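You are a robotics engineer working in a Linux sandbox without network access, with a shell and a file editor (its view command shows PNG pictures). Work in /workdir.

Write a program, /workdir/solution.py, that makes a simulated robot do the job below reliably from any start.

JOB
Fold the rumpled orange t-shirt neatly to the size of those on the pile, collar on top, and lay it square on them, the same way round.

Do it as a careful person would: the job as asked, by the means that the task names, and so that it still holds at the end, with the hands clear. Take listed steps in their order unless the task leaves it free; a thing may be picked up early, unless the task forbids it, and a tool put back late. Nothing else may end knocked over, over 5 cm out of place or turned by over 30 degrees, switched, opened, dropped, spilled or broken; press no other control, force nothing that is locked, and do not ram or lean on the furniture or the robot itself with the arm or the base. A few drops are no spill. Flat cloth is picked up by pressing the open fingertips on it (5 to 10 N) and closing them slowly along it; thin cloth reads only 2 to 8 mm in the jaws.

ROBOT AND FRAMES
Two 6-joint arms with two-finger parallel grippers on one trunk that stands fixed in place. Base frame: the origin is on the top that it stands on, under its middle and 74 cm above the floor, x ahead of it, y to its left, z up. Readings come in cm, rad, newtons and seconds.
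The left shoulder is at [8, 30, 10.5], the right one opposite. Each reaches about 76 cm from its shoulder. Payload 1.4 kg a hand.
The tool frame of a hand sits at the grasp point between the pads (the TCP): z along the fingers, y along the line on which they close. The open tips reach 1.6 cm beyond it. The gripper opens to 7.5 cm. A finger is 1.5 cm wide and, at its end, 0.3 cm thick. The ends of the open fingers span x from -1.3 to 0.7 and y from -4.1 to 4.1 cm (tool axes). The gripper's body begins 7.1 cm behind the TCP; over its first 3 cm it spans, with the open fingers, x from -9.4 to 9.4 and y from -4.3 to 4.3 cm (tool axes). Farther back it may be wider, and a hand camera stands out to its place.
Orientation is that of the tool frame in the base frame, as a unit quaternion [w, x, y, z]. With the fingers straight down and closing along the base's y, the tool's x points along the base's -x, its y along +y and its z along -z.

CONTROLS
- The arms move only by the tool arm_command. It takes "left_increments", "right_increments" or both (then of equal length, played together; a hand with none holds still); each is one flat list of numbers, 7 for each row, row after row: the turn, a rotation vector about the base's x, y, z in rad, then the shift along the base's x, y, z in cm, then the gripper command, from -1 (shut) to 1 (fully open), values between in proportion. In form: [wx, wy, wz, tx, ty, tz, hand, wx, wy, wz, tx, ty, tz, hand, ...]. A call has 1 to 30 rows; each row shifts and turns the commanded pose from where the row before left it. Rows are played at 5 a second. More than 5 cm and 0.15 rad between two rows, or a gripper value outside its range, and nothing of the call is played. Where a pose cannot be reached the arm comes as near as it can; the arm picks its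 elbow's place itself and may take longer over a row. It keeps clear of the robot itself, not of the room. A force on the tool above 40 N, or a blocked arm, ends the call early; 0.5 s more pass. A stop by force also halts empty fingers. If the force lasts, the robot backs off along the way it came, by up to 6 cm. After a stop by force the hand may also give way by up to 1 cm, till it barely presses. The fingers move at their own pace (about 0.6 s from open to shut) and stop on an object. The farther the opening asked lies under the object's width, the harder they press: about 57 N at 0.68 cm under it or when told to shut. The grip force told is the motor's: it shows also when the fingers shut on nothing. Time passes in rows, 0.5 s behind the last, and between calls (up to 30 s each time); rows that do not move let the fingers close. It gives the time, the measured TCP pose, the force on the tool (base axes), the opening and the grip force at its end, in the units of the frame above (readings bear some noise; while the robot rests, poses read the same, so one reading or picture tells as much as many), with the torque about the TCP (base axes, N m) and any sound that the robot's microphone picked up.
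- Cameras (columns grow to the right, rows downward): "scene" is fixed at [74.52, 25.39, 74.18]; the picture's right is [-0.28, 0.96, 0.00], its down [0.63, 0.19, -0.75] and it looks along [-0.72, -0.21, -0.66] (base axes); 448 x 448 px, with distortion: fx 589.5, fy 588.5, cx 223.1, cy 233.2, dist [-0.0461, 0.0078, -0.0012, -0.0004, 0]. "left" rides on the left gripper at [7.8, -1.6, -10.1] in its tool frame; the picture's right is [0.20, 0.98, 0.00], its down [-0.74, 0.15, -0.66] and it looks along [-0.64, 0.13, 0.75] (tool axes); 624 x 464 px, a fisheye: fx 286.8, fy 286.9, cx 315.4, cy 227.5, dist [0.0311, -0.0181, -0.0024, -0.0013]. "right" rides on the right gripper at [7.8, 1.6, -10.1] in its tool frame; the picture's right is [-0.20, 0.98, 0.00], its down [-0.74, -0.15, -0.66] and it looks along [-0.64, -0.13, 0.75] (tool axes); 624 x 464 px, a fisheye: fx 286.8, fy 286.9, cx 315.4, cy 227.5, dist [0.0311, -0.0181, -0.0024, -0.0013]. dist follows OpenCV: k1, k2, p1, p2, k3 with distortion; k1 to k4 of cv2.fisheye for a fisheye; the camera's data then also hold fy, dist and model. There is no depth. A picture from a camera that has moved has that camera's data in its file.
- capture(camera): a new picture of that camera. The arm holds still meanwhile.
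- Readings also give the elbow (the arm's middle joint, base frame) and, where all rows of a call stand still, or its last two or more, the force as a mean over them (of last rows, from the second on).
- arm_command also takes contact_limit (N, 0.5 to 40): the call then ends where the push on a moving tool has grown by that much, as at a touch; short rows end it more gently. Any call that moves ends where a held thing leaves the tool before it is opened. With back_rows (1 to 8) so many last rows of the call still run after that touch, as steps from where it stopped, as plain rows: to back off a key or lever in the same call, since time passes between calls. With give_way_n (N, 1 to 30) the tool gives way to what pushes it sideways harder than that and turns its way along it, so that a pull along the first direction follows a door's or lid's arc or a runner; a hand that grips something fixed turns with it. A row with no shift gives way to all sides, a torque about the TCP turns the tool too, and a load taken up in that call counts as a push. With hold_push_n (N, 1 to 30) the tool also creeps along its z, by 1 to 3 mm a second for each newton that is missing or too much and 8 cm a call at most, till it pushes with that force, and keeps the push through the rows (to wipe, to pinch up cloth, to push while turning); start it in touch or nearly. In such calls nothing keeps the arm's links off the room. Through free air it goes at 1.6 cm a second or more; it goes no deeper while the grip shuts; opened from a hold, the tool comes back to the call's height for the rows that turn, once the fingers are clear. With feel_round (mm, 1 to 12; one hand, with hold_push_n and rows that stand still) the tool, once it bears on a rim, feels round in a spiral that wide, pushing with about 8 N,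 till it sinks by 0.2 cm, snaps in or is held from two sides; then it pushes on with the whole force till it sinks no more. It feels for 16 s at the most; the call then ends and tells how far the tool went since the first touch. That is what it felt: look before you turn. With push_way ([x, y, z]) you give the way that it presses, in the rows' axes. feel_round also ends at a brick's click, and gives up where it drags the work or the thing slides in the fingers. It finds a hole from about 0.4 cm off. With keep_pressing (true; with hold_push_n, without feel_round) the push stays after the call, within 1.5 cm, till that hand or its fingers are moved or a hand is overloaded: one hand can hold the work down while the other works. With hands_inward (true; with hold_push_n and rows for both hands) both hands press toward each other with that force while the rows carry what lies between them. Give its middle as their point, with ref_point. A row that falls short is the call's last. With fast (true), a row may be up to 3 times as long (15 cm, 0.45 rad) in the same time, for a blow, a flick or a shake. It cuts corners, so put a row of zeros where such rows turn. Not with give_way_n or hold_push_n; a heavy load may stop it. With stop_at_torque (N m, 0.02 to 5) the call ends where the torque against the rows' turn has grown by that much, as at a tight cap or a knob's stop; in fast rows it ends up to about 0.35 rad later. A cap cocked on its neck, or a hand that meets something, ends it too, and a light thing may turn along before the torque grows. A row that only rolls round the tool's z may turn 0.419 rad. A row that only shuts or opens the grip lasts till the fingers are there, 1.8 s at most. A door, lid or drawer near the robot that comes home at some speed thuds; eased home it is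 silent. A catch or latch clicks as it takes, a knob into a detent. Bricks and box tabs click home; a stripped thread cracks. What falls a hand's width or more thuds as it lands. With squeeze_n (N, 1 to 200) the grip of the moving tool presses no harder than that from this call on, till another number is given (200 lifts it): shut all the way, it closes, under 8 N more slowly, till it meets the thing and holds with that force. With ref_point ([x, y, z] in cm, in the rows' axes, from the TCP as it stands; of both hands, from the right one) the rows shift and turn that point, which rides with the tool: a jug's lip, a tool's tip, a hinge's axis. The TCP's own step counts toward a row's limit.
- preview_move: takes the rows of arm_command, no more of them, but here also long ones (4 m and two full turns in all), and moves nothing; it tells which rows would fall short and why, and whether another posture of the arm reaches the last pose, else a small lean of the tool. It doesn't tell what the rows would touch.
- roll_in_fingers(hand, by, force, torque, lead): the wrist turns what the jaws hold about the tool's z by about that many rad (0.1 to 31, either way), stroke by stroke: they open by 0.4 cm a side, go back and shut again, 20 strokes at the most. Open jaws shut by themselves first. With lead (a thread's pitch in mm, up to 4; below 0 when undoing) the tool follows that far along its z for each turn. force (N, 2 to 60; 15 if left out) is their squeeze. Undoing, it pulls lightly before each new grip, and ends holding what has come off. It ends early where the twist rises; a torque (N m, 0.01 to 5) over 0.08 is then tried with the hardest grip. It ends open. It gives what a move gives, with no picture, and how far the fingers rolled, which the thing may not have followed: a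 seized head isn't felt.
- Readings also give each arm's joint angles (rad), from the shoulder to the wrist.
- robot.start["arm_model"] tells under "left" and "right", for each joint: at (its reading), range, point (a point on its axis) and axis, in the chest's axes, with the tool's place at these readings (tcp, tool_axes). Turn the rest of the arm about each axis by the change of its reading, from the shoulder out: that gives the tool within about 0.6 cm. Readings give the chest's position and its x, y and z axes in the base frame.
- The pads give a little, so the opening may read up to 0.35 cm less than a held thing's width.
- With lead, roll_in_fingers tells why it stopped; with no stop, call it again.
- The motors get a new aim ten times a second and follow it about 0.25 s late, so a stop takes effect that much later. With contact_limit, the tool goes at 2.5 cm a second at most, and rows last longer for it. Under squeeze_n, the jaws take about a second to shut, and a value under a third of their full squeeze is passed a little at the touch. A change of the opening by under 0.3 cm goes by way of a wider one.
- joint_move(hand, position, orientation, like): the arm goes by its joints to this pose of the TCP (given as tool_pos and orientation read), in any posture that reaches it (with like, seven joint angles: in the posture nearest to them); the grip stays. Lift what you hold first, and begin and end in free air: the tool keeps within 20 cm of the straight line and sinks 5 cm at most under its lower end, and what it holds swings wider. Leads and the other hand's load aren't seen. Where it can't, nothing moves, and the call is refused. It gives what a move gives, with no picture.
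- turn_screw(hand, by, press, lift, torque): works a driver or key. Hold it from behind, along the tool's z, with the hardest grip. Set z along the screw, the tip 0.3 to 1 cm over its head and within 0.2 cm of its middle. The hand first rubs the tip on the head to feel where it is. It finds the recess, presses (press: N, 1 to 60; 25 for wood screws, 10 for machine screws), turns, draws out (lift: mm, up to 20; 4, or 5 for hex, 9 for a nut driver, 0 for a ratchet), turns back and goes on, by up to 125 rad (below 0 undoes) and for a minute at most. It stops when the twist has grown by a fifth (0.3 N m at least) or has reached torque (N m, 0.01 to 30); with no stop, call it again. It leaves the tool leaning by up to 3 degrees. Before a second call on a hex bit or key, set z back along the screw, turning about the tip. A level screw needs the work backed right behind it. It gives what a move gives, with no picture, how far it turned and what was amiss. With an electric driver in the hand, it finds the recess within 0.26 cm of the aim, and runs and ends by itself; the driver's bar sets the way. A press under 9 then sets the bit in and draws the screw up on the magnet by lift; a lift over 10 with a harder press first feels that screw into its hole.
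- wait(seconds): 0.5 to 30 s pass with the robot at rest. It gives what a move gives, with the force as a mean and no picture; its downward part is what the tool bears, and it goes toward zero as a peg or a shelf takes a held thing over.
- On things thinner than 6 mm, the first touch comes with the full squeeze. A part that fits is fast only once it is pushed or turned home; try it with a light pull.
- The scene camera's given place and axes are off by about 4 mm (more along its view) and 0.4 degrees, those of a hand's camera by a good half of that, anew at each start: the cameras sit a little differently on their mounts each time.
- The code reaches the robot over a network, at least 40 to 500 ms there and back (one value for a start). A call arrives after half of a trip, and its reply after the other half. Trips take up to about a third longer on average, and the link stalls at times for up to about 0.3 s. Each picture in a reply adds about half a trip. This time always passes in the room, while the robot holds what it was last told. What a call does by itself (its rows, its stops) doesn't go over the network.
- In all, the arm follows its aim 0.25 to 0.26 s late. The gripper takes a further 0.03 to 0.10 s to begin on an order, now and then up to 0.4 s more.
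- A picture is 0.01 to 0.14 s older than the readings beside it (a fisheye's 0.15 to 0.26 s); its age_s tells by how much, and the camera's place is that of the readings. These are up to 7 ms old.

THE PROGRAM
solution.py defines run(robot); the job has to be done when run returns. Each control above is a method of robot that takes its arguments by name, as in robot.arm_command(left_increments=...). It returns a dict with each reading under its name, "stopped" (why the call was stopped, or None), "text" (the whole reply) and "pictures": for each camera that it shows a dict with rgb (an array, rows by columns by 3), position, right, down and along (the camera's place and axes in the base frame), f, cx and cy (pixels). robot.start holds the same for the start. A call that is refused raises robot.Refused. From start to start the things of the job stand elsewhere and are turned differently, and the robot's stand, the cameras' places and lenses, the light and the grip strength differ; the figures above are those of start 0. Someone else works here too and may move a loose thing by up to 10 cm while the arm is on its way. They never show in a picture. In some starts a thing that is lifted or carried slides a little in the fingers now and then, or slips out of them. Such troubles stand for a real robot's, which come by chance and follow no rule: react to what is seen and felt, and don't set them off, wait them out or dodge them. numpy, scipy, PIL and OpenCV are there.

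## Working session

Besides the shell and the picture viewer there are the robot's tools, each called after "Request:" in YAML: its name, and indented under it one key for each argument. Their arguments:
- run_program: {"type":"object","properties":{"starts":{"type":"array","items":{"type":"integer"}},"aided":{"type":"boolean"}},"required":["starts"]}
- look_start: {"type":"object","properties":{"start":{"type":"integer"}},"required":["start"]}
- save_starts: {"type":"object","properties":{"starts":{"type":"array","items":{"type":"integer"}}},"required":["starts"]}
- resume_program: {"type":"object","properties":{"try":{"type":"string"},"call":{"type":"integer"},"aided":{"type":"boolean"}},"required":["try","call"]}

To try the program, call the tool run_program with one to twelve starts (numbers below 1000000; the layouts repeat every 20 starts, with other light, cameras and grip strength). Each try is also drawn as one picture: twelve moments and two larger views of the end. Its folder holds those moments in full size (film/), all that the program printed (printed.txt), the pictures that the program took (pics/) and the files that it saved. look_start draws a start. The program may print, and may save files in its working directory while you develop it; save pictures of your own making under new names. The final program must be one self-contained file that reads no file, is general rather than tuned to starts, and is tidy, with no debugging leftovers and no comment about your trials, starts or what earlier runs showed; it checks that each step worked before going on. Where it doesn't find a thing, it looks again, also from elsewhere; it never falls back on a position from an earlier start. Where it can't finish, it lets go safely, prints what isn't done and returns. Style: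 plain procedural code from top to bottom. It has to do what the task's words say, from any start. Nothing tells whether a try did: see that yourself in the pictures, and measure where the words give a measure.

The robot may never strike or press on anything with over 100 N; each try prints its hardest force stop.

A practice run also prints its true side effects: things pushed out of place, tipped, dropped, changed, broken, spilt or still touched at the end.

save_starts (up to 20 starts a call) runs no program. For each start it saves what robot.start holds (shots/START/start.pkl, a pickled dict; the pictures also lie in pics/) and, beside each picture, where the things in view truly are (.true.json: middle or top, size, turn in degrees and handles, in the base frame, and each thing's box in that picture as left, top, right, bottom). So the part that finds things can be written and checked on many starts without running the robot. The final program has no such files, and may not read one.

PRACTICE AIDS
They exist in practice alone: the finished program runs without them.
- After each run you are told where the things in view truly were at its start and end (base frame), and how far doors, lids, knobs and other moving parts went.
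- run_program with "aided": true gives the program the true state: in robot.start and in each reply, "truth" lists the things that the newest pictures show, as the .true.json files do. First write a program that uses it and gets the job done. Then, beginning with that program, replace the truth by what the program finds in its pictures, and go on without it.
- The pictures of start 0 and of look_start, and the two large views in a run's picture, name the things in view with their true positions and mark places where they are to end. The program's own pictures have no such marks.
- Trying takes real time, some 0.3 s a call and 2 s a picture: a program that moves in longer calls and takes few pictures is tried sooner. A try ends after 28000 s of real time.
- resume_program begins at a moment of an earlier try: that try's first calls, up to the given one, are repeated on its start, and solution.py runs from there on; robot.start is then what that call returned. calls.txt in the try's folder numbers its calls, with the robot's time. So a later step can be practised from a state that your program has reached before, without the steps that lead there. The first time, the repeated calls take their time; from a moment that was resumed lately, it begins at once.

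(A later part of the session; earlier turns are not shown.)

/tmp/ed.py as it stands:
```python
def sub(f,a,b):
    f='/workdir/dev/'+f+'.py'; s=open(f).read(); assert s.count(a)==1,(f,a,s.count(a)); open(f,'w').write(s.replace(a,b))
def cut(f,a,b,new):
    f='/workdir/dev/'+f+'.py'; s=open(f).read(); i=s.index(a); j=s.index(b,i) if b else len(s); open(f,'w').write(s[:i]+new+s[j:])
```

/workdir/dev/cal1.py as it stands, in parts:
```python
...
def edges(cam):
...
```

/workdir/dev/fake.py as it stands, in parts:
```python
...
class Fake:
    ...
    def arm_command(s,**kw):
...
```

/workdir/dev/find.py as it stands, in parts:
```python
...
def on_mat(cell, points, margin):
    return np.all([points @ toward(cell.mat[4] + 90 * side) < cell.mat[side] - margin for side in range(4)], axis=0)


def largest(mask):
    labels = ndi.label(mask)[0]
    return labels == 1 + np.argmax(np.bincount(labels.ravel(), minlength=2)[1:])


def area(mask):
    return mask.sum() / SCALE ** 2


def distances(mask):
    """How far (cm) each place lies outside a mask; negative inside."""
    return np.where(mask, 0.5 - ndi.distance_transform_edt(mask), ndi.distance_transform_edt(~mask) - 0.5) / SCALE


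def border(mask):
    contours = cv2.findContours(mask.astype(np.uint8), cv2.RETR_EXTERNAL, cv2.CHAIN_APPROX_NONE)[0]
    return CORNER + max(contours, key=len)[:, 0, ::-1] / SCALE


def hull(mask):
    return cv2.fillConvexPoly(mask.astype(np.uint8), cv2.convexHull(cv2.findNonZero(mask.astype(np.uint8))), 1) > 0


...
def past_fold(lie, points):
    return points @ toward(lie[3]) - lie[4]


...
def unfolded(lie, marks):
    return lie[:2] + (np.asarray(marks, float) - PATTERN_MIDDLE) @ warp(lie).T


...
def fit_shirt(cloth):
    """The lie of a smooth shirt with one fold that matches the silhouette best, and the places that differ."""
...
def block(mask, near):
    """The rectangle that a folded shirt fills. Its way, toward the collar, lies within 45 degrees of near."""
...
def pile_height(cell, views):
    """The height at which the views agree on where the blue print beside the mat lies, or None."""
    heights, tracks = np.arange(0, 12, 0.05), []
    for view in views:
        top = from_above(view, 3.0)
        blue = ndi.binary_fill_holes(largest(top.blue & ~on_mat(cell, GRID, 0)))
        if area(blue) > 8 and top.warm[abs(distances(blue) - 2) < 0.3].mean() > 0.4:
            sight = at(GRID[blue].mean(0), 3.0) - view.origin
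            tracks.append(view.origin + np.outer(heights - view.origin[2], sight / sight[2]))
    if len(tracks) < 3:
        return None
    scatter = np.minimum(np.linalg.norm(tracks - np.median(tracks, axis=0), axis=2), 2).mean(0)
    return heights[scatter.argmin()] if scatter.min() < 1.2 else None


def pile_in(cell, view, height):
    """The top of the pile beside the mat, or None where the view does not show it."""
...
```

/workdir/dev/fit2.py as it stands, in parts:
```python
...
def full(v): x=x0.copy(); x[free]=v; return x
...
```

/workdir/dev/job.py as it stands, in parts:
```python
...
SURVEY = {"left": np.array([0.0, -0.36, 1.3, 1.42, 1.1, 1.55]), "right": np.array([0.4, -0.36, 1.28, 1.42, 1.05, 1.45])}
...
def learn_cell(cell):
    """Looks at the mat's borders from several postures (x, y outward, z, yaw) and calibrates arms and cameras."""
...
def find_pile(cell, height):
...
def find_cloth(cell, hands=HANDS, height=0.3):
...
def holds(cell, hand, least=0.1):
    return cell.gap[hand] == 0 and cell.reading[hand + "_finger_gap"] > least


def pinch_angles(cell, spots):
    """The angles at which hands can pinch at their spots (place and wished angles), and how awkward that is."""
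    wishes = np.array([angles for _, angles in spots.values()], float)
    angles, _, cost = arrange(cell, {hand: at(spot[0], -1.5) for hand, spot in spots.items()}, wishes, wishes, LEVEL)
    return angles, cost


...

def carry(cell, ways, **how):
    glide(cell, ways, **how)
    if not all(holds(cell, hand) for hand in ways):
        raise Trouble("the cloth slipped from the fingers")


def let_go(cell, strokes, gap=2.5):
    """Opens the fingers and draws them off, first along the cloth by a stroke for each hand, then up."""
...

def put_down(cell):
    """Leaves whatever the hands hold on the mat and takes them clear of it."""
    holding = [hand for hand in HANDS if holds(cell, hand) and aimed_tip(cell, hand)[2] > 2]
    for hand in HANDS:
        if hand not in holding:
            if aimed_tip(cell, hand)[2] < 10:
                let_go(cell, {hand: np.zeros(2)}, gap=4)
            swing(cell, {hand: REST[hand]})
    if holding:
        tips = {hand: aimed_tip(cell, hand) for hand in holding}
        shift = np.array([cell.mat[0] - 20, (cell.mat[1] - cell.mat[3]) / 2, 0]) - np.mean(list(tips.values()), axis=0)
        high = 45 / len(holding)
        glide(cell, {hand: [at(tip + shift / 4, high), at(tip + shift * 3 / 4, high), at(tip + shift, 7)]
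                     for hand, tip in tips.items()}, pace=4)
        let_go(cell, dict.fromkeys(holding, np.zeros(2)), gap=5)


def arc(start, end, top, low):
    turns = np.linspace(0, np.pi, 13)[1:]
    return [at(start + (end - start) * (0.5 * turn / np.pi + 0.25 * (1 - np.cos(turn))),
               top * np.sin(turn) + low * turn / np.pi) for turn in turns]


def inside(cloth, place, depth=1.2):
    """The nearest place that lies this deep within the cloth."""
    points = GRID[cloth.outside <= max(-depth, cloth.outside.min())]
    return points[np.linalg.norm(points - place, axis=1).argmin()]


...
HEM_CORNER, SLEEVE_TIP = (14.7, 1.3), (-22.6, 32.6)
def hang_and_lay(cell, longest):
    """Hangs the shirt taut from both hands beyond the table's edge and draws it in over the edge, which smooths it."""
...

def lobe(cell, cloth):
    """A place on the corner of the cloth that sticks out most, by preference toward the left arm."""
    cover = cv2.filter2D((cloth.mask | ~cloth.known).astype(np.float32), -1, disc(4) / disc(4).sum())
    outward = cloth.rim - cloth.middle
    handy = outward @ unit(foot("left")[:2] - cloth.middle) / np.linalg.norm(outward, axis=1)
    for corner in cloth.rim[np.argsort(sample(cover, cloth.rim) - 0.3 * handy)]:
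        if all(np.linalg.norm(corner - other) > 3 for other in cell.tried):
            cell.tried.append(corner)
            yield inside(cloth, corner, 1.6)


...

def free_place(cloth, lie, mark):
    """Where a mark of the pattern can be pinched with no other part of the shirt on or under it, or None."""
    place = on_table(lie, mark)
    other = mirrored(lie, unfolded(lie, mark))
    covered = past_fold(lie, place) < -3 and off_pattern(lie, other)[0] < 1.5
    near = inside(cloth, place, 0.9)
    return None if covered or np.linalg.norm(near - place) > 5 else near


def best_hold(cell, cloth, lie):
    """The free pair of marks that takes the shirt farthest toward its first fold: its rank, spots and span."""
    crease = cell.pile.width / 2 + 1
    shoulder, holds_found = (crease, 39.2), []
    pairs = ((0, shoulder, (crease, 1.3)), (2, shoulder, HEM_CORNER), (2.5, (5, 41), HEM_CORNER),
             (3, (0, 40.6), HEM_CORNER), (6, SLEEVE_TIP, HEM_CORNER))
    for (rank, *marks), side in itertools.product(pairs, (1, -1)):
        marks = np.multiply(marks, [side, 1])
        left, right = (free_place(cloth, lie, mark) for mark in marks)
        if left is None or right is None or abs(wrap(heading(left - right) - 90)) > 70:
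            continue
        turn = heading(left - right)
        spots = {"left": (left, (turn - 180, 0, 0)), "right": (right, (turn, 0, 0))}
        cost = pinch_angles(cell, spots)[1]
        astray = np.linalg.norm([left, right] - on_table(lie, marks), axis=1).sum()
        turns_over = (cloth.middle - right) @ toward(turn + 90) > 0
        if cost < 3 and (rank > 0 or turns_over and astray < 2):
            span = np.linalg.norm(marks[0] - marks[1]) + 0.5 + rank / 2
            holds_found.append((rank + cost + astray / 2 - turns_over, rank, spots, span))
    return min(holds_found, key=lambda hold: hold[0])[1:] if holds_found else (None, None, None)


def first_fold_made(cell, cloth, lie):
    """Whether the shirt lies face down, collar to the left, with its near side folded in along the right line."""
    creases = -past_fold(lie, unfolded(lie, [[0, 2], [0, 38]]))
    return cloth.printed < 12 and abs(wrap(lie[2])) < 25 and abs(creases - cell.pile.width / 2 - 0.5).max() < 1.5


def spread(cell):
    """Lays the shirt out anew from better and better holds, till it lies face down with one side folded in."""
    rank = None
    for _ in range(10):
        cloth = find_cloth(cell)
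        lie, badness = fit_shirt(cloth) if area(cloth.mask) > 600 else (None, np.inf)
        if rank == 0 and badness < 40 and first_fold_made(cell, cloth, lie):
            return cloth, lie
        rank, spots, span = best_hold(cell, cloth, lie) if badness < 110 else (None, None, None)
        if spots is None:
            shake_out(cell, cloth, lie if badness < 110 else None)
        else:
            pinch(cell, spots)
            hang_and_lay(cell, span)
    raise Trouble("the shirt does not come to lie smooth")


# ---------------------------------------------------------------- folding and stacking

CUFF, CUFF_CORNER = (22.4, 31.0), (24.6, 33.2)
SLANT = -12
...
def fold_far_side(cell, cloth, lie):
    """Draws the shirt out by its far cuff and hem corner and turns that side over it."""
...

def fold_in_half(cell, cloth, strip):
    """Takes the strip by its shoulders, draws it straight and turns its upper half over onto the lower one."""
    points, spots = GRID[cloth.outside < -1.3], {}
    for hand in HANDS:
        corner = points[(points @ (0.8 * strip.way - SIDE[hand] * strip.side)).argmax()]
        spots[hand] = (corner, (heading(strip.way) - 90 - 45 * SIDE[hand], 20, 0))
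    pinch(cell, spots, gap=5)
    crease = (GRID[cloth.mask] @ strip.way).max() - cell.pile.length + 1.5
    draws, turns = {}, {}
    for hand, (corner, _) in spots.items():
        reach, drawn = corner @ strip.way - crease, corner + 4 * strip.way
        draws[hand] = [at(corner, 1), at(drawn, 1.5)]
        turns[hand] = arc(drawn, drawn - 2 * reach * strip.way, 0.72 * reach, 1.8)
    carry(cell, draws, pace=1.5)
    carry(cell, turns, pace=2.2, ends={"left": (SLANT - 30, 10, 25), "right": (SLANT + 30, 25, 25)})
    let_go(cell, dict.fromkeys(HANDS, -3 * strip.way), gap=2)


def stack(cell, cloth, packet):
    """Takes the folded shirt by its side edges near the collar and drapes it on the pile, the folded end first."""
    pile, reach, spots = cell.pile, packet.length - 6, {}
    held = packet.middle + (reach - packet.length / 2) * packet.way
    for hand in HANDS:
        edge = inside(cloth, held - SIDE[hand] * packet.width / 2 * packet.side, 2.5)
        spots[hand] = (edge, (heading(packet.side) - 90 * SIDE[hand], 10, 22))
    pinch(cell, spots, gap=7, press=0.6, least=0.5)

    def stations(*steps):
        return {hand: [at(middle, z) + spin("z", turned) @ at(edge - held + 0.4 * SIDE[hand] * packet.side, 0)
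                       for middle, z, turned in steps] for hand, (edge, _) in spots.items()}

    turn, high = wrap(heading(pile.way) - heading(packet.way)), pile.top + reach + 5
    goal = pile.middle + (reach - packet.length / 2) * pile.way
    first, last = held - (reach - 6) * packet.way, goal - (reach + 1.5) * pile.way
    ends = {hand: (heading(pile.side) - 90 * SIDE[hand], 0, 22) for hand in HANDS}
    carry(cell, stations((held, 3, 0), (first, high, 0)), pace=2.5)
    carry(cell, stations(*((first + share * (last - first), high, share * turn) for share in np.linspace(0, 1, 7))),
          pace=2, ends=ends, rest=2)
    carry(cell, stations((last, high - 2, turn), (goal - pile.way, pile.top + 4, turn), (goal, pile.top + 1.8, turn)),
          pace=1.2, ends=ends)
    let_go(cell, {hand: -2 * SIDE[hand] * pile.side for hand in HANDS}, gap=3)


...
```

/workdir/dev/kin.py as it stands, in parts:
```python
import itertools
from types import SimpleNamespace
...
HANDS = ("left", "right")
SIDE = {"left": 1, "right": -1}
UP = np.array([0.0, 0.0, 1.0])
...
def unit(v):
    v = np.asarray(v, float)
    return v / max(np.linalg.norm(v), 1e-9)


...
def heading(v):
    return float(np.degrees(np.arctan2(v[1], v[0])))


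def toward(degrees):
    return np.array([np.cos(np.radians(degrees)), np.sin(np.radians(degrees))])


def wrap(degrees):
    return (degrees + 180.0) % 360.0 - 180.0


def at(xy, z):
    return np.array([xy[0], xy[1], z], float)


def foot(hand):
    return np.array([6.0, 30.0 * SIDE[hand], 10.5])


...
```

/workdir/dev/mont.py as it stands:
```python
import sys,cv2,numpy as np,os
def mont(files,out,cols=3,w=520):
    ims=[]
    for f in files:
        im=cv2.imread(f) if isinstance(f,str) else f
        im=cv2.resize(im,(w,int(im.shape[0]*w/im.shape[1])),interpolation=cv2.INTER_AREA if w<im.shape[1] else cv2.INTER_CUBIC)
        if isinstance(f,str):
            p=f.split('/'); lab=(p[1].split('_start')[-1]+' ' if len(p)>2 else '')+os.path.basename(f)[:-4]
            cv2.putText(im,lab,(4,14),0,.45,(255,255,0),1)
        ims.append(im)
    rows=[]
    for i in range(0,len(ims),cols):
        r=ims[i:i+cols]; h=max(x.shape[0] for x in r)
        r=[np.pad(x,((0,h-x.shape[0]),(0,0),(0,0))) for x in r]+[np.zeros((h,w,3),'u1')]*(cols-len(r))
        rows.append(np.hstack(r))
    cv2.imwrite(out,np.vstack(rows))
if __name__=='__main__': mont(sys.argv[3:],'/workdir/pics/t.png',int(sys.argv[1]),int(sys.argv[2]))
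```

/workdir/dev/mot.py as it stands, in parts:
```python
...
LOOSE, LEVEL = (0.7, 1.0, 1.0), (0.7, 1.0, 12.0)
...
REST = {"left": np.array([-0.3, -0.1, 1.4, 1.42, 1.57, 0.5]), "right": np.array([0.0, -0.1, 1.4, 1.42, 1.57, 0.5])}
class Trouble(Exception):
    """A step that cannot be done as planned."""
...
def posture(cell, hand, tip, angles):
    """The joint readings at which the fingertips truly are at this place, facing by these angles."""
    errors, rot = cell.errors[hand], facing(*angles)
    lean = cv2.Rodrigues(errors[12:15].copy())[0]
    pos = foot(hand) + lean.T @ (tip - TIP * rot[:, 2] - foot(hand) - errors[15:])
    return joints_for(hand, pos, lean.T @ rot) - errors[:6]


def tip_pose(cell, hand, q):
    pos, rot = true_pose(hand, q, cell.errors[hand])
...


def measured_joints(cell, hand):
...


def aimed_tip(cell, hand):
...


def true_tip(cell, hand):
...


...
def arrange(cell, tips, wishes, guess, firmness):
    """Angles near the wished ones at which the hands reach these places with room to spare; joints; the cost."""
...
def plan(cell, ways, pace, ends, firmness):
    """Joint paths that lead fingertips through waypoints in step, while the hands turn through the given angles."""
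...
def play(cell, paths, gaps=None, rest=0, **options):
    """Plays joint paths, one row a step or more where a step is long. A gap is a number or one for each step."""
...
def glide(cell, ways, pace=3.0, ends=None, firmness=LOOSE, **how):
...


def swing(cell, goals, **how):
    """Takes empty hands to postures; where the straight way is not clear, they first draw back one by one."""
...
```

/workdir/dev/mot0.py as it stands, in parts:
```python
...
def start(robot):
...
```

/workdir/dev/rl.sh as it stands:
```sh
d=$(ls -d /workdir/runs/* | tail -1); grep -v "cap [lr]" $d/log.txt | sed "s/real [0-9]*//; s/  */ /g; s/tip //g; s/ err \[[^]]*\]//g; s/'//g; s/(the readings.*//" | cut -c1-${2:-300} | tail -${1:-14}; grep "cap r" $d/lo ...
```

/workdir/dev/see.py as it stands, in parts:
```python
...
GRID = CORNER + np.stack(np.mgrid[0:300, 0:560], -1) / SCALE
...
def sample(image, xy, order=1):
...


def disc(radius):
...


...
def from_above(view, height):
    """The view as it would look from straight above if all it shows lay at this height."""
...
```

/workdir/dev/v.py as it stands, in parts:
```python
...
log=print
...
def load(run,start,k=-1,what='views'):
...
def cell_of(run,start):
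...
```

```bash
cd /workdir; python3 -c "
import json
for t in json.load(open('shots/1/pics/000_scene.true.json'))['things']: print(t)
" | cut -c1-500; dev/rl.sh 30 260; ls runs/022_start1; cat dev/res.py; cat /tmp/t11.py
```

```text
{'name': 'orange t-shirt', 'centre': [23.8, 15.3, 2.4], 'corners': [[33.4, 8.4, 0.1], [24.4, 27.4, 2.7], [14.6, 24.3, 1.3], [21.8, 4.8, 1.1]], 'top_z': 6.8, 'own_corners': [[23.1, 18.2, 0.1], [21.9, 16.0, 0.1], [26.2, 10.4, 0.1], [15.7, 16.7, 0.7]], 'lies_open': 0.23, 'neck': [29.9, 15.3, 1.0], 'box': [58, 289, 182, 431]}
{'name': 'folded orange t-shirt', 'centre': [28.5, -27.5, 3.1], 'size': [18.9, 22.9, 2.1], 'yaw': 91.0, 'tilt': 0, 'foot_top_z': [2.1, 4.2], 'box': [209, 149, 344, 244]}
{'name': 'folded orange t-shirt', 'centre': [27.5, -27.9, 1.0], 'size': [18.9, 22.9, 2.1], 'yaw': 89.0, 'tilt': 0, 'foot_top_z': [-0.2, 2.2], 'box': [214, 194, 348, 252]}
{'name': 'cool pack', 'centre': [36.2, 50.5, 0.8], 'size': [8.8, 5.0, 1.6], 'yaw': -179.0, 'tilt': 0, 'foot_top_z': [0.0, 1.6]}
{'name': 'test strip box', 'centre': [24.2, 50.7, 0.9], 'size': [8.5, 4.2, 1.7], 'yaw': 178.0, 'tilt': 0, 'foot_top_z': [0.0, 1.7]}
{'name': 'blue mailer left inner wall', 'centre': [27.6, 61.5, 0.2], 'handles': [[27.6, 59.0, 0.2]], 'moves': 'turns', 'axis': [-1.0, 0.0, 0.0], 'pivot': [27.6, 64.8, 0.2], 'now': 0.0, 'shut_open': [90.0, 0.0]}
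{'name': 'blue mailer left wall top', 'centre': [27.6, 65.1, 0.2], 'moves': 'turns', 'axis': [-1.0, 0.0, 0.0], 'pivot': [27.6, 65.5, 0.2], 'now': 0.0, 'shut_open': [90.0, 0.0]}
{'name': 'blue mailer left front ear', 'centre': [37.0, 69.8, 0.2], 'handles': [[36.6, 67.6, 0.2]], 'moves': 'turns', 'axis': [-1.0, 0.0, 0.0], 'pivot': [37.2, 72.5, 0.2], 'now': -0.0, 'shut_open': [90.0, 0.0]}
{'name': 'blue mailer left outer wall', 'centre': [27.6, 68.8, 0.2], 'moves': 'turns', 'axis': [-1.0, 0.0, 0.0], 'pivot': [27.6, 72.2, 0.2], 'now': 0.0, 'shut_open': [90.0, 0.0]}
# 1 cap scene {centre: [24.6, -1.2, 1.3], corners: [[35.3, 6.5, 1.8], [17.8, 9.2, 2.3], [13.7, -8.3, 1.0], [30.9, -12.8, 2.3]], top_z: 3.9, own_corners: [[25.8, -10.7, 1.1], [19.1, -9.2, 0.6], [27.7, -4.4, 1.6], [21.4, -0.6, 0.6]], lies_open: 0.26, neck: [24.0
# 2 t 312.4 rows 3 | l [30.3 17.8 38.3] [ 71 -17 -47] F [2 1 4] gap 0.28 | r [21.8 -8.3 37.1] [-42 0 46] F [ 1 -1 -1] gap 0.25
block [ 28.21 -27.71] 179.75821096271437 [22.47 18.53 0.98 0.26]
pile 3.4 [ 32.57 -27.72]
# 4 t 314.0 rows 3 | l [30.3 17.8 38.3] [ 71 -17 -47] F [ 1 -1 3] gap 0.28 | r [22.5 -9.2 39.6] [-43 -15 50] F [0 1 1] gap 0.25
# 7 cap scene {centre: [24.6, -1.2, 1.3], corners: [[35.3, 6.5, 1.8], [17.8, 9.2, 2.3], [13.7, -8.3, 1.0], [30.9, -12.8, 2.3]], top_z: 3.9, own_corners: [[25.8, -10.7, 1.1], [19.1, -9.2, 0.6], [27.7, -4.4, 1.6], [21.4, -0.6, 0.6]], lies_open: 0.26, neck: [24.0
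cloth 398 printed 66.72
block [24.51 -1.98] -101.25 [21.48 19.5 0.99 0.31]
{left: array([18.84, -4.84]), right: array([28.16, -7.36])} [[-101.25 0. 17.5 ]
 [ 78.75 0. 17.5 ]] 0.0
# 8 t 320.2 rows 24 | l [15.6 -0.3 9.3] [-99 1 18] F [0 0 0] gap 6.78 | r [ 31. -12. 9.8] [76 4 13] F [-1 -2 1] gap 6.8
# 9 t 322.4 rows 8 | l [15.3 -4.5 0.3] [-100 1 8] F [ 0 -5 12] gap 6.78 | r [31.3 -8. 0.3] [79 0 7] F [4 3 9] gap 6.78
# 12 t 324.4 rows 4 | l [16.7 -4.8 0.2] [-100 1 15] F [-3 1 10] gap 2.73 | r [29.4 -7.8 0.4] [78 0 13] F [-3 -3 8] gap 2.73
# 15 t 326.2 rows 4 | l [19.1 -5.5 0.2] [-101 1 32] F [-3 -1 9] gap 0.87 | r [28.2 -7.7 0.6] [78 0 27] F [ 0 -2 8] gap 0.84
# 18 t 329.5 rows 11 | l [20.3 3.9 22.7] [-104 3 31] F [-1 0 -3] gap 0.79 | r [30. 1.2 22.8] [53 26 23] F [-2 -1 -4] gap 0.76
# 21 cap scene {centre: [26.6, 5.1, 20.3], corners: [[37.0, 6.9, 18.0], [21.5, 14.9, 17.2], [17.1, -0.3, 25.6], [29.1, -4.0, 22.7]], top_z: 26.9, own_corners: [[27.2, -2.0, 18.9], [21.3, -0.4, 20.7], [28.8, 3.6, 23.0], [24.9, 6.8, 20.5]], lies_open: 0.17, neck
# 22 t 335.4 rows 21 | l [ 40.2 -22.7 23.3] [-168 -6 49] F [ 0 -2 1] gap 0.78 | r [ 39.8 -32.1 23.7] [-12 22 15] F [-3 2 -3] gap 0.51
# 24 t 341.1 rows 22 | l [ 24.6 -23.1 5.7] [-179 0 25] F [0 3 2] gap 0.78 | r [ 23.9 -32.3 5.4] [ 5 0 13] F [-1 1 5] gap 0.51
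# 27 t 342.9 rows 3 | l [ 24.5 -22.1 4.9] [-179 0 24] F [ 3 -8 1] gap 2.98 | r [ 23.4 -33.6 5.1] [ 6 -2 9] F [-2 1 1] gap 2.96
# 28 t 345.7 rows 9 | l [ 24. -16.1 11. ] [-179 0 21] F [-1 1 -2] gap 2.98 | r [ 23.3 -38.7 11.9] [16 -8 -7] F [-2 0 -3] gap 2.96
# 29 t 352.5 rows 30 | l [30.5 16.3 36.7] [ 59 -8 -47] F [2 0 2] gap 2.98 | r [ 24.2 -10.4 37. ] [-43 -10 47] F [ 1 -1 -1] gap 2.96
# 30 t 353.5 rows 2 | l [30.2 17.9 38.3] [ 71 -17 -47] F [ 0 -1 1] gap 2.98 | r [22.7 -9.3 39.3] [-43 -15 50] F [ 0 -1 -2] gap 2.96
# 31 t 354.7 rows 3 | l [30.2 17.9 38.3] [ 71 -18 -47] F [1 0 3] gap 0.37 | r [21.7 -8.3 37. ] [-42 0 46] F [1 1 0] gap 0.32
block [ 28.5 -28.95] 177.70392957132083 [23.6 21.63 0.98 0.84]
pile 5.4 [ 31.83 -29.9 ]
# 32 cap right {centre: [29.1, -28.8, 5.5], corners: [[38.4, -37.4, 6.1], [37.4, -19.9, 6.3], [18.5, -20.7, 6.7], [19.0, -38.4, 5.0]], top_z: 8.8, own_corners: [[19.9, -32.7, 4.9], [21.2, -23.5, 4.8], [26.7, -32.2, 5.7], [29.0, -25.4, 5.1]], lies_open: 0.27, neck: [18.4, -30.8, 4.3]}
003_pile.pkl
003_top.jpg
007_top.jpg
007_views.pkl
010_a_l.jpg
011_a_r.jpg
013_b_l.jpg
014_b_r.jpg
016_c_l.jpg
017_c_r.jpg
019_d_l.jpg
020_d_r.jpg
021_e_s.jpg
023_e_r.jpg
025_f_l.jpg
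026_f_r.jpg
032_pile.pkl
032_top.jpg
calls.txt
film
film.png
log.txt
pics
printed.txt
solution.py
exec(open('/workdir/dev/v.py').read())
d=sorted(glob.glob('/workdir/runs/*'))[-1]; ims=[cv2.imread(f) for f in sorted(glob.glob(d+'/*_[%s]_?.jpg'%sys.argv[1]))]
v=pickle.load(open(sorted(glob.glob(d+'/*_pile.pkl'))[-1],'rb')); y=-27.5+float(sys.argv[2]); ims.append(zoom(v,13,45,y-16,y+16,14,6,True))
f=cv2.imread(d+'/film.png'); ims.append(f[650:900,250:520])
mont(ims,'/workdir/pics/t.png',4,400)
exec(open('/workdir/dev/v.py').read())
v=load(18,0,0,'pile'); occ=np.zeros((464,624),'u1'); cv2.fillPoly(occ,[np.array([[312,180],[255,300],[235,385],[240,464],[440,464],[440,380],[400,310]])],1)
occ[[0,-1]]=1; occ[:,[0,-1]]=1; Y,X=np.mgrid[0:464,0:624]; occ[np.hypot(X-315,Y-227)>298]=1; D=ndi.distance_transform_edt(occ==0)
res=[]
cs=[cell_of(18,0),cell_of(18,5)]
for yaw in range(-120,121,15):
 for lean in range(-45,46,15):
  for bank in range(-60,61,15):
   o=[]
   for c in cs:
    mid=c.keep_off[0][:2]; R=facing(yaw,lean,bank); cam=at(mid,42); tip=cam-R@v.mount[0]+TIP*R[:,2]
    c.aim=dict(SURVEY); q=posture(c,'right',tip,(yaw,lean,bank)); room=rooms(c,{'right':q}).min()
    w=SimpleNamespace(picture=v.picture,origin=cam,axes=R@v.mount[1])
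    P=np.array([at(mid+[a,b],5) for a in np.linspace(-14,14,7) for b in np.linspace(-12,12,7)]); x,y=project(w,P)
    o.append((room,ndi.map_coordinates(D,[y,x],order=1).min()))
   o=np.min(o,0)
   if o[0]>0.5 and o[1]>0: res.append((round(o[1]),round(o[0],1),yaw,lean,bank,(tip-at(mid,0)).round(1),q.round(2)))
for r in sorted(res,key=lambda r:-r[0])[:14]: print(*r)
```

View /workdir/runs/022_start1/film.png

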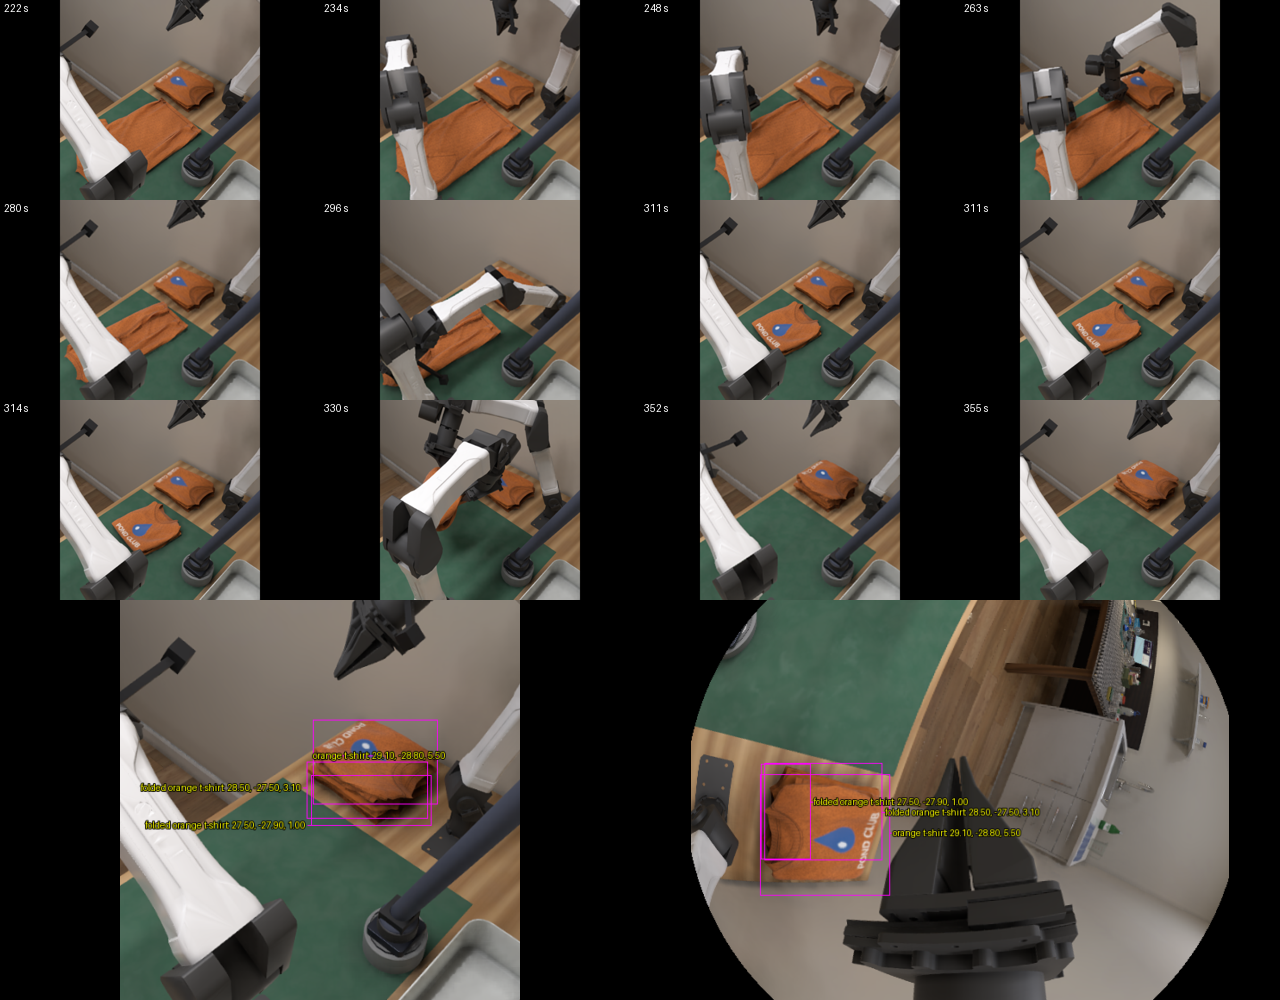

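```bash
cd /workdir; python3 dev/res.py cdef 0; cat runs/022_start1/printed.txt | cut -c1-600 | head
```

```text
(no output)
```

```bash
cd /workdir/dev; cp job.py job22.py; cat > /tmp/e1.py <<'EOF'
exec(open('/tmp/ed.py').read())
cut('job','def pinch_angles','def carry(','''def pinch_angles(cell, spots, firmness=LEVEL):
    """The angles at which hands can pinch at their spots (place and wished angles), and how awkward that is."""
    wishes = np.array([angles for _, angles in spots.values()], float)
    tips = {hand: at(place, -1.5) for hand, (place, _) in spots.items()}
    angles, _, cost = arrange(cell, tips, wishes, wishes, firmness)
    return angles, cost + sum(np.linalg.norm(place - other) < 1.5 for place, _ in spots.values() for other in cell.missed)


def pinch(cell, spots, gap=3.5, scoop=False, floor=0.0):
    """Presses the open fingertips on the cloth and closes them slowly; a hand that gets nothing presses harder.

    To scoop, one finger stays on the spot while the other comes in from beside the cloth and gets under all plies.
    """
    def pose(hand, z, shut=0.0):
        (yaw, lean, bank), half = angles[hand] + [0, 0, scoop * 21 * (shut ** 2 - 0.5)], gap / 2 * (1 - shut)
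        tip = at(places[hand] - scoop * half * toward(yaw + 90), floor + z + half * abs(toward(bank)[1]))
        return posture(cell, hand, tip, (yaw, lean, bank))

    places = {hand: place for hand, (place, _) in spots.items()}
    angles, cost = pinch_angles(cell, spots, (0.7, 2.0, 12.0) if scoop else LEVEL)
    if cost > 4:
        raise Trouble("the cloth lies out of reach")
    cell.missed += places.values()
    angles = dict(zip(places, angles))
    above, wishes = zip(*(tip_pose(cell, hand, pose(hand, 4)) for hand in places))
    apart = [at(unit(out) + [0, 2 * SIDE[hand]], 0) * np.clip(10 - np.linalg.norm(out), 0, 2) * (len(places) - 1)
             for hand, out in zip(places, (above - np.mean(above, axis=0))[:, :2])]
    swing(cell, arrange(cell, dict(zip(places, np.add(above, apart) + 5 * UP)), wishes, wishes, LOOSE)[1],
          gaps=dict.fromkeys(places, gap))
    lead = plan(cell, {hand: [tip + 2 * UP, tip] for hand, tip in zip(places, above)}, 2.5, dict(zip(places, wishes)), LOOSE)
    closing = np.linspace(0, 1, int(1.2 * gap) + 1)
    for harder in (0, 0.6, 1.2):
        paths, gaps = {}, {}
        for hand in lead:
            depth = 0.55 + 0.035 * np.linalg.norm(places[hand] - foot(hand)[:2]) + 0.4 * scoop + harder
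            paths[hand] = (lead[hand] + [pose(hand, z) for z in (1.8, 0.5, -depth / 2, -depth)]
                           + [pose(hand, 0.24 * shut - depth, shut) for shut in closing])
            gaps[hand] = np.r_[np.full(len(lead[hand]) + 4, gap), gap * (1 - closing)]
        for _ in range(3):
            with contextlib.suppress(Trouble):
                play(cell, paths, gaps)
                break
            paths, gaps = {hand: path[-1:] * 2 for hand, path in paths.items()}, dict.fromkeys(paths, 0)
        lead = {hand: path[-1:] * 2 for hand, path in lead.items() if not holds(cell, hand)}
        if not lead:
            cell.missed.clear()
            return
    raise Trouble("the fingers get no hold of the cloth")


''')
sub('kin','import itertools','import contextlib\nimport itertools')
cut('job','def put_down','def arc(','''def put_down(cell):
    """Leaves whatever the hands hold on the mat and takes them clear of it."""
    tips = {hand: aimed_tip(cell, hand) for hand in HANDS}
    holding = [hand for hand in HANDS if holds(cell, hand) and tips[hand][2] > 2]
    low = [hand for hand in HANDS if hand not in holding and tips[hand][2] < 6]
    with contextlib.suppress(Trouble):
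        if low:
            let_go(cell, dict.fromkeys(low, np.zeros(2)), gap=4)
        if len(holding) == 1:
            swing(cell, {hand: REST[hand] for hand in HANDS if hand not in holding})
    with contextlib.suppress(Trouble):
        if holding:
            middle = np.array([cell.mat[0] - 17, (cell.mat[1] - cell.mat[3]) / 2 - 5, 0])
            shift, high = middle - np.mean([tips[hand] for hand in holding], axis=0), 60 - 15 * len(holding)
            glide(cell, {hand: [at(tips[hand] + share * shift, z) for share, z in ((0.2, high), (0.9, high), (1, 7))]
                         for hand in holding}, pace=4, ends={hand: (-60 * SIDE[hand], 10, 0) for hand in HANDS})
    if holding:
        let_go(cell, dict.fromkeys(holding, np.zeros(2)), gap=5)


''')
cut('job','def lobe(','def free_place','''def corners(cloth):
    """Places on the corners of the cloth, those that stick out most first."""
    cover = cv2.filter2D((cloth.mask | ~cloth.known).astype(np.float32), -1, disc(4) / disc(4).sum())
    outward, found = cloth.rim - cloth.middle, []
    handy = outward @ unit(foot("left")[:2] - cloth.middle) / np.linalg.norm(outward, axis=1)
    for corner in cloth.rim[np.argsort(sample(cover, cloth.rim) - 0.1 * handy)]:
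        if all(np.linalg.norm(corner - other) > 3 for other in found):
            found.append(corner)
    return [inside(cloth, corner, 1.6) for corner in found]


def trail(cell, places):
    """Hangs the shirt from the first place in reach, shakes it and trails it along the mat. Gives its two ends."""
    swing(cell, {"right": REST["right"]})
    place = next((place for place in places if pinch_angles(cell, {"left": (place, (-30, 0, 0))})[1] < 0.9), None)
    if place is None:
        raise Trouble("no corner of the shirt is within reach")
    pinch(cell, {"left": (place, (-30, 0, 0))})
    x, y = cell.mat[0] - 11, cell.mat[1] - 7
    carry(cell, {"left": [at(place + [4, -1], 12), [x - 4, y - 27, 32], [x + 2, y - 37, 53]]}, pace=4,
          ends={"left": (-50, 50, 0)})
    shake = [v for drop in (-12, 12, -12, 12, 0, 0, 0) for v in (0, 0, 0, 0, 0, drop, -1)]
    cell.reading = cell.robot.arm_command(left_increments=shake, fast=True)
    if cell.reading["stopped"]:
        cell.aim["left"] = measured_joints(cell, "left")
    carry(cell, {"left": [[x + 1, y - 36, 43], [x - 1, y - 25, 25], [x - 3, y - 11, 12], [x - 3, y, 6]]}, pace=4,
          ends={"left": (-80, 10, 0)})
    cloth, held = find_cloth(cell, ("right",), 0.6), true_tip(cell, "left")[:2]
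    return held, inside(cloth, max(border(cloth.mask), key=lambda point: np.linalg.norm(point - held)))


def shake_out(cell, cloth, lie):
    """Trails the shirt by a corner, and by its tail till it lies at full length; then lays it out by both ends."""
    sleeves = [] if lie is None else [free_place(cloth, lie, np.multiply(SLEEVE_TIP, [side, 1])) for side in (1, -1)]
    places = [place for place in sleeves if place is not None] + corners(cloth)
    for least in (36.5, 34, 25):
        held, tail = trail(cell, places)
        if np.linalg.norm(tail - held) > least:
            pinch(cell, {"right": (tail, (heading(held - tail), 0, 0))})
            hang_and_lay(cell, 54)
            return
        glide(cell, {"left": [at(held + [0, 1], 2)]})
        let_go(cell, {"left": np.zeros(2)}, gap=4)
        places = [tail]
    raise Trouble("the shirt hangs bunched")


''')
sub('job','''    crease = cell.pile.width / 2 + 1
    shoulder, holds_found = (crease, 39.2), []
    pairs = ((0, shoulder, (crease, 1.3)), (2, shoulder, HEM_CORNER), (2.5, (5, 41), HEM_CORNER),
             (3, (0, 40.6), HEM_CORNER), (6, SLEEVE_TIP, HEM_CORNER))''','''    crease, holds_found = cell.pile.width / 2, []
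    pairs = ((0, (crease - 1.1, 39.6), (crease + 0.3, 1.3)), (2, (crease + 1, 39.2), HEM_CORNER),
             (2.5, (5, 41), HEM_CORNER), (3, (0, 40.6), HEM_CORNER), (6, SLEEVE_TIP, HEM_CORNER),
             (7, (-21, 28.5), HEM_CORNER))''')
sub('job','def best_hold(cell, cloth, lie):','def best_hold(cell, cloth, lie, smooth):')
sub('job','(rank > 0 or turns_over and astray < 2)','(rank > 0 or smooth and turns_over and astray < 2)')
cut('job','def first_fold_made','# ---------------------------------------------------------------- folding and','''def first_fold_made(cell, cloth, lie):
    """Whether the shirt lies face down, collar to the left, with its near side folded in along the right line."""
    hem, shoulder = -past_fold(lie, unfolded(lie, [[0, 2], [0, 38]])) - cell.pile.width / 2
    return cloth.printed < 12 and abs(wrap(lie[2])) < 25 and abs(hem) < 2.1 and abs(shoulder + 0.2) < 1.5


def spread(cell):
    """Lays the shirt out anew from better and better holds, till it lies face down with one side folded in."""
    rank = None
    for _ in range(12):
        cloth = find_cloth(cell)
        lie, badness = fit_shirt(cloth) if area(cloth.mask) > 780 else (None, np.inf)
        if rank == 0 and badness < 40 and first_fold_made(cell, cloth, lie):
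            return cloth, lie
        smooth = badness < 40 and area(cloth.mask) > 1000
        rank, spots, span = best_hold(cell, cloth, lie, smooth) if badness < 70 else (None, None, None)
        if spots is None:
            shake_out(cell, cloth, lie if badness < 70 else None)
        else:
            pinch(cell, spots)
            hang_and_lay(cell, span)
    raise Trouble("the shirt does not come to lie smooth")


''')
cut('job','def fold_in_half','    for hand in HANDS:\n        corner','''def fold_in_half(cell):
    """Takes the strip by its shoulders, draws it straight and turns its upper half over onto the lower one."""
    cloth = find_cloth(cell, height=0.5)
    strip = block(cloth.mask, SLANT + 90)
    if not (square(strip, cell.pile.width, 2.0) and 39 < strip.length < 45 and cloth.printed < 12):
        raise Trouble("the sides of the shirt are not folded in straight")
    points, spots = GRID[cloth.outside < -1.3], {}
''')
sub('job','def fold_in_half(','''def square(shape, width, jut):
    return abs(shape.width - width) < 2.2 and shape.filled > 0.9 and shape.jut < jut


def fold_in_half(''')
cut('job','def stack(',None,'''def take_packet(cell):
    """Grips all plies of the folded shirt at its side edges. Gives its shape and the places held, in its own axes."""
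    for bite in (4.8, 5.2, 4.4):
        cloth = find_cloth(cell, height=1.5)
        packet = block(hull(cloth.mask), SLANT - 90)
        if not (square(packet, cell.pile.width, 1.5) and abs(packet.length - cell.pile.length) < 2.2
                and len(cloth.badge) and abs((cloth.badge.mean(0) - packet.middle) @ packet.side) < 2.2):
            raise Trouble("the folded shirt is not like those on the pile")
        held, spots = packet.middle + (packet.length / 2 - 6.5) * packet.way, {}
        for hand in HANDS:
            inward = SIDE[hand] * packet.side
            spots[hand] = (inside(cloth, held - packet.width / 2 * inward, 1.5) + (bite - 1.5) * inward,
                           (heading(inward) - 90, 0, 17.5))
        pinch(cell, spots, gap=6.8, scoop=True)
        if all(holds(cell, hand, 0.6) for hand in HANDS):
            return packet, {hand: [packet.way, packet.side] @ (place - packet.middle) for hand, (place, _) in spots.items()}
        let_go(cell, {hand: -3.5 * SIDE[hand] * packet.side for hand in HANDS}, gap=3)
    raise Trouble("the fingers do not get under the folded shirt")


def stack(cell):
    """Carries the folded shirt over and drapes it on the pile, the folded end first."""
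    def stations(*steps):
        return {hand: [at(middle + place[0] * toward(way) + place[1] * toward(way + 90), z) for middle, z, way in steps]
                for hand, place in held.items()}

    pile = cell.pile = find_pile(cell, cell.pile.top)
    packet, held = take_packet(cell)
    reach, old = packet.length - 6.5, heading(packet.way)
    new, high = old + wrap(heading(pile.way) - old), pile.top + reach + 5
    first, last = packet.middle - 4 * packet.way, pile.middle - (reach + 1.5) * pile.way
    how = {"ends": {hand: (new + 90 - 90 * SIDE[hand], 0, 22) for hand in HANDS}, "firmness": (3, 1.5, 0.7)}
    carry(cell, stations((packet.middle, 3, old), (first, high, old)), pace=2.5, firmness=how["firmness"])
    carry(cell, stations(*zip(np.linspace(first, last, 7), [high] * 7, np.linspace(old, new, 7))), pace=2, rest=2, **how)
    carry(cell, stations((last, high - 2, new), (pile.middle - pile.way, pile.top + 4, new),
                         (pile.middle, pile.top + 1, new)), pace=1.2, **how)
    let_go(cell, {hand: -3.5 * SIDE[hand] * pile.side for hand in HANDS}, gap=3)


def lies_square(cell):
    """Whether the pile's outline has hardly grown, with the print on top where it was before."""
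    swing(cell, SURVEY)
    old, new = cell.pile, find_pile(cell, cell.pile.top + 2.5)
    overhang = abs((border(new.mask) - old.middle) @ np.transpose([old.way, old.side])) - [old.length / 2, old.width / 2]
    return overhang.max() < 3.5 and np.linalg.norm(new.badge - old.badge) < 3.5


def take_back(cell):
    """Lifts the shirt off the pile."""
    pinch(cell, {"right": (cell.pile.middle, (0, 0, 0))}, gap=6, floor=cell.pile.top + 1.2)
    carry(cell, {"right": [at(cell.pile.middle, 30)]})


def run(robot):
    cell = SimpleNamespace(robot=robot, reading=robot.start, errors={name: np.zeros(18) for name in HANDS + ("scene",)},
                           gap={hand: robot.start[hand + "_finger_gap"] for hand in HANDS}, missed=[], pile=None,
                           keep_off=np.zeros((2, 3)), wall=foot("right")[1] - 13)
    cell.aim = {hand: measured_joints(cell, hand) for hand in HANDS}
    for _ in range(6):
        try:
            cell.pile = cell.pile or find_pile(cell, pile_height(cell, learn_cell(cell)))
            fold_far_side(cell, *spread(cell))
            fold_in_half(cell)
            stack(cell)
            if lies_square(cell):
                print("Done: the shirt lies folded on the pile.")
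                return
            print("Setback: the shirt does not lie square on the pile")
            take_back(cell)
        except (Trouble, robot.Refused) as trouble:
            print("Setback:", trouble)
        with contextlib.suppress(Trouble, robot.Refused):
            put_down(cell)
            swing(cell, REST)
    print("Not done: the shirt is not folded and laid on the pile.")
''')
sub('find','''    if len(tracks) < 3:
        return None
    scatter = np.minimum(np.linalg.norm(tracks - np.median(tracks, axis=0), axis=2), 2).mean(0)
    return heights[scatter.argmin()] if scatter.min() < 1.2 else None''','''    if len(tracks) >= 2:
        scatter = np.minimum(np.linalg.norm(tracks - np.median(tracks, axis=0), axis=2), 2).mean(0)
        if scatter.min() < 1.2:
            return heights[scatter.argmin()]
    raise Trouble("the pile is not to be seen")''')
sub('find','where the blue print beside the mat lies, or None.','where the blue print beside the mat lies.')
EOF
python3 /tmp/e1.py; cat > /tmp/t12.py <<'EOF'
exec(open('/workdir/dev/v.py').read())
for d in sorted(glob.glob('/workdir/runs/01[5-8]_start*')):
    r,s=map(int,d.split('/')[-1].split('_start'))
    try: c=cell_of(r,s); vs=load(r,s,0,'calviews')
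    except Exception as e: continue
    n=0
    for view in vs:
        top = from_above(view, 3.0); blue = ndi.binary_fill_holes(largest(top.blue & ~on_mat(c, GRID, 0)))
        n+=area(blue) > 8 and top.warm[abs(distances(blue) - 2) < 0.3].mean() > 0.4
    h=pile_height(c,vs); p=pile_in(c,load(r,s,0,'pile'),h)
    import json
    t=[x for x in json.load(open(f'/workdir/shots/{s}/pics/000_scene.true.json'))['things'] if x['name'].startswith('folded')][0]
    print(r,s,n,round(h,2),p.middle-t['centre'][:2],round(heading(p.way),1),t['yaw'],round(p.length,1),round(p.width,1),p.badge-p.middle, t['size'],t['foot_top_z'])
EOF
python3 /tmp/t12.py
```

```text
17 0 7 3.3 [ 0.24 -0.21] 179.1 91.0 22.5 18.4 [4.24 0.03] [18.9, 22.9, 2.1] [2.1, 4.2]
17 1 9 3.4 [-0.19 -0.21] -179.6 91.0 22.4 18.5 [4.28 0.  ] [18.9, 22.9, 2.1] [2.1, 4.2]
17 13 10 3.45 [-0.1  -0.35] 179.8 91.0 22.5 18.4 [4.27 0.05] [18.9, 22.9, 2.1] [2.1, 4.2]
17 2 8 3.3 [-0.25 -0.46] 179.6 91.0 22.5 18.8 [ 4.32 -0.09] [18.9, 22.9, 2.1] [2.1, 4.2]
17 3 8 3.3 [-0.9   0.08] 179.8 91.0 22.1 18.4 [4.25 0.01] [18.9, 22.9, 2.1] [2.1, 4.2]
17 4 9 3.35 [-0.4 -0.5] 179.8 91.0 22.3 18.3 [4.16 0.04] [18.9, 22.9, 2.1] [2.1, 4.2]
17 5 6 3.45 [-0.18 -0.43] 178.5 91.0 22.5 18.9 [ 4.28 -0.25] [18.9, 22.9, 2.1] [2.1, 4.2]
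17 6 7 3.35 [-0.06 -0.45] 178.3 91.0 22.6 18.9 [ 4.25 -0.25] [18.9, 22.9, 2.1] [2.1, 4.2]
17 7 9 3.35 [-0.58 -0.37] -179.8 91.0 22.6 18.5 [4.29 0.05] [18.9, 22.9, 2.1] [2.1, 4.2]
17 8 7 3.3 [-0.3 -0.1] 179.9 91.0 22.5 18.3 [4.32 0.08] [18.9, 22.9, 2.1] [2.1, 4.2]
18 0 7 3.3 [ 0.2  -0.21] 179.7 91.0 22.6 18.5 [4.27 0.04] [18.9, 22.9, 2.1] [2.1, 4.2]
18 1 9 3.45 [-0.3 -0.2] -179.9 91.0 22.5 18.5 [ 4.34 -0.01] [18.9, 22.9, 2.1] [2.1, 4.2]
18 13 10 3.45 [-0.1 -0.4] 179.9 91.0 22.5 18.5 [4.23 0.1 ] [18.9, 22.9, 2.1] [2.1, 4.2]
18 2 8 3.3 [-0.27 -0.48] 179.7 91.0 22.5 18.8 [ 4.34 -0.12] [18.9, 22.9, 2.1] [2.1, 4.2]
18 3 8 3.3 [-0.89  0.01] -179.7 91.0 22.1 18.5 [4.24 0.06] [18.9, 22.9, 2.1] [2.1, 4.2]
18 5 6 3.45 [-0.06 -0.49] 178.8 91.0 22.4 19.0 [ 4.19 -0.22] [18.9, 22.9, 2.1] [2.1, 4.2]
18 7 9 3.35 [-0.51 -0.39] -179.8 91.0 22.5 18.5 [4.23 0.05] [18.9, 22.9, 2.1] [2.1, 4.2]
18 8 7 3.3 [-0.31 -0.1 ] 179.7 91.0 22.5 18.3 [4.3  0.09] [18.9, 22.9, 2.1] [2.1, 4.2]
```

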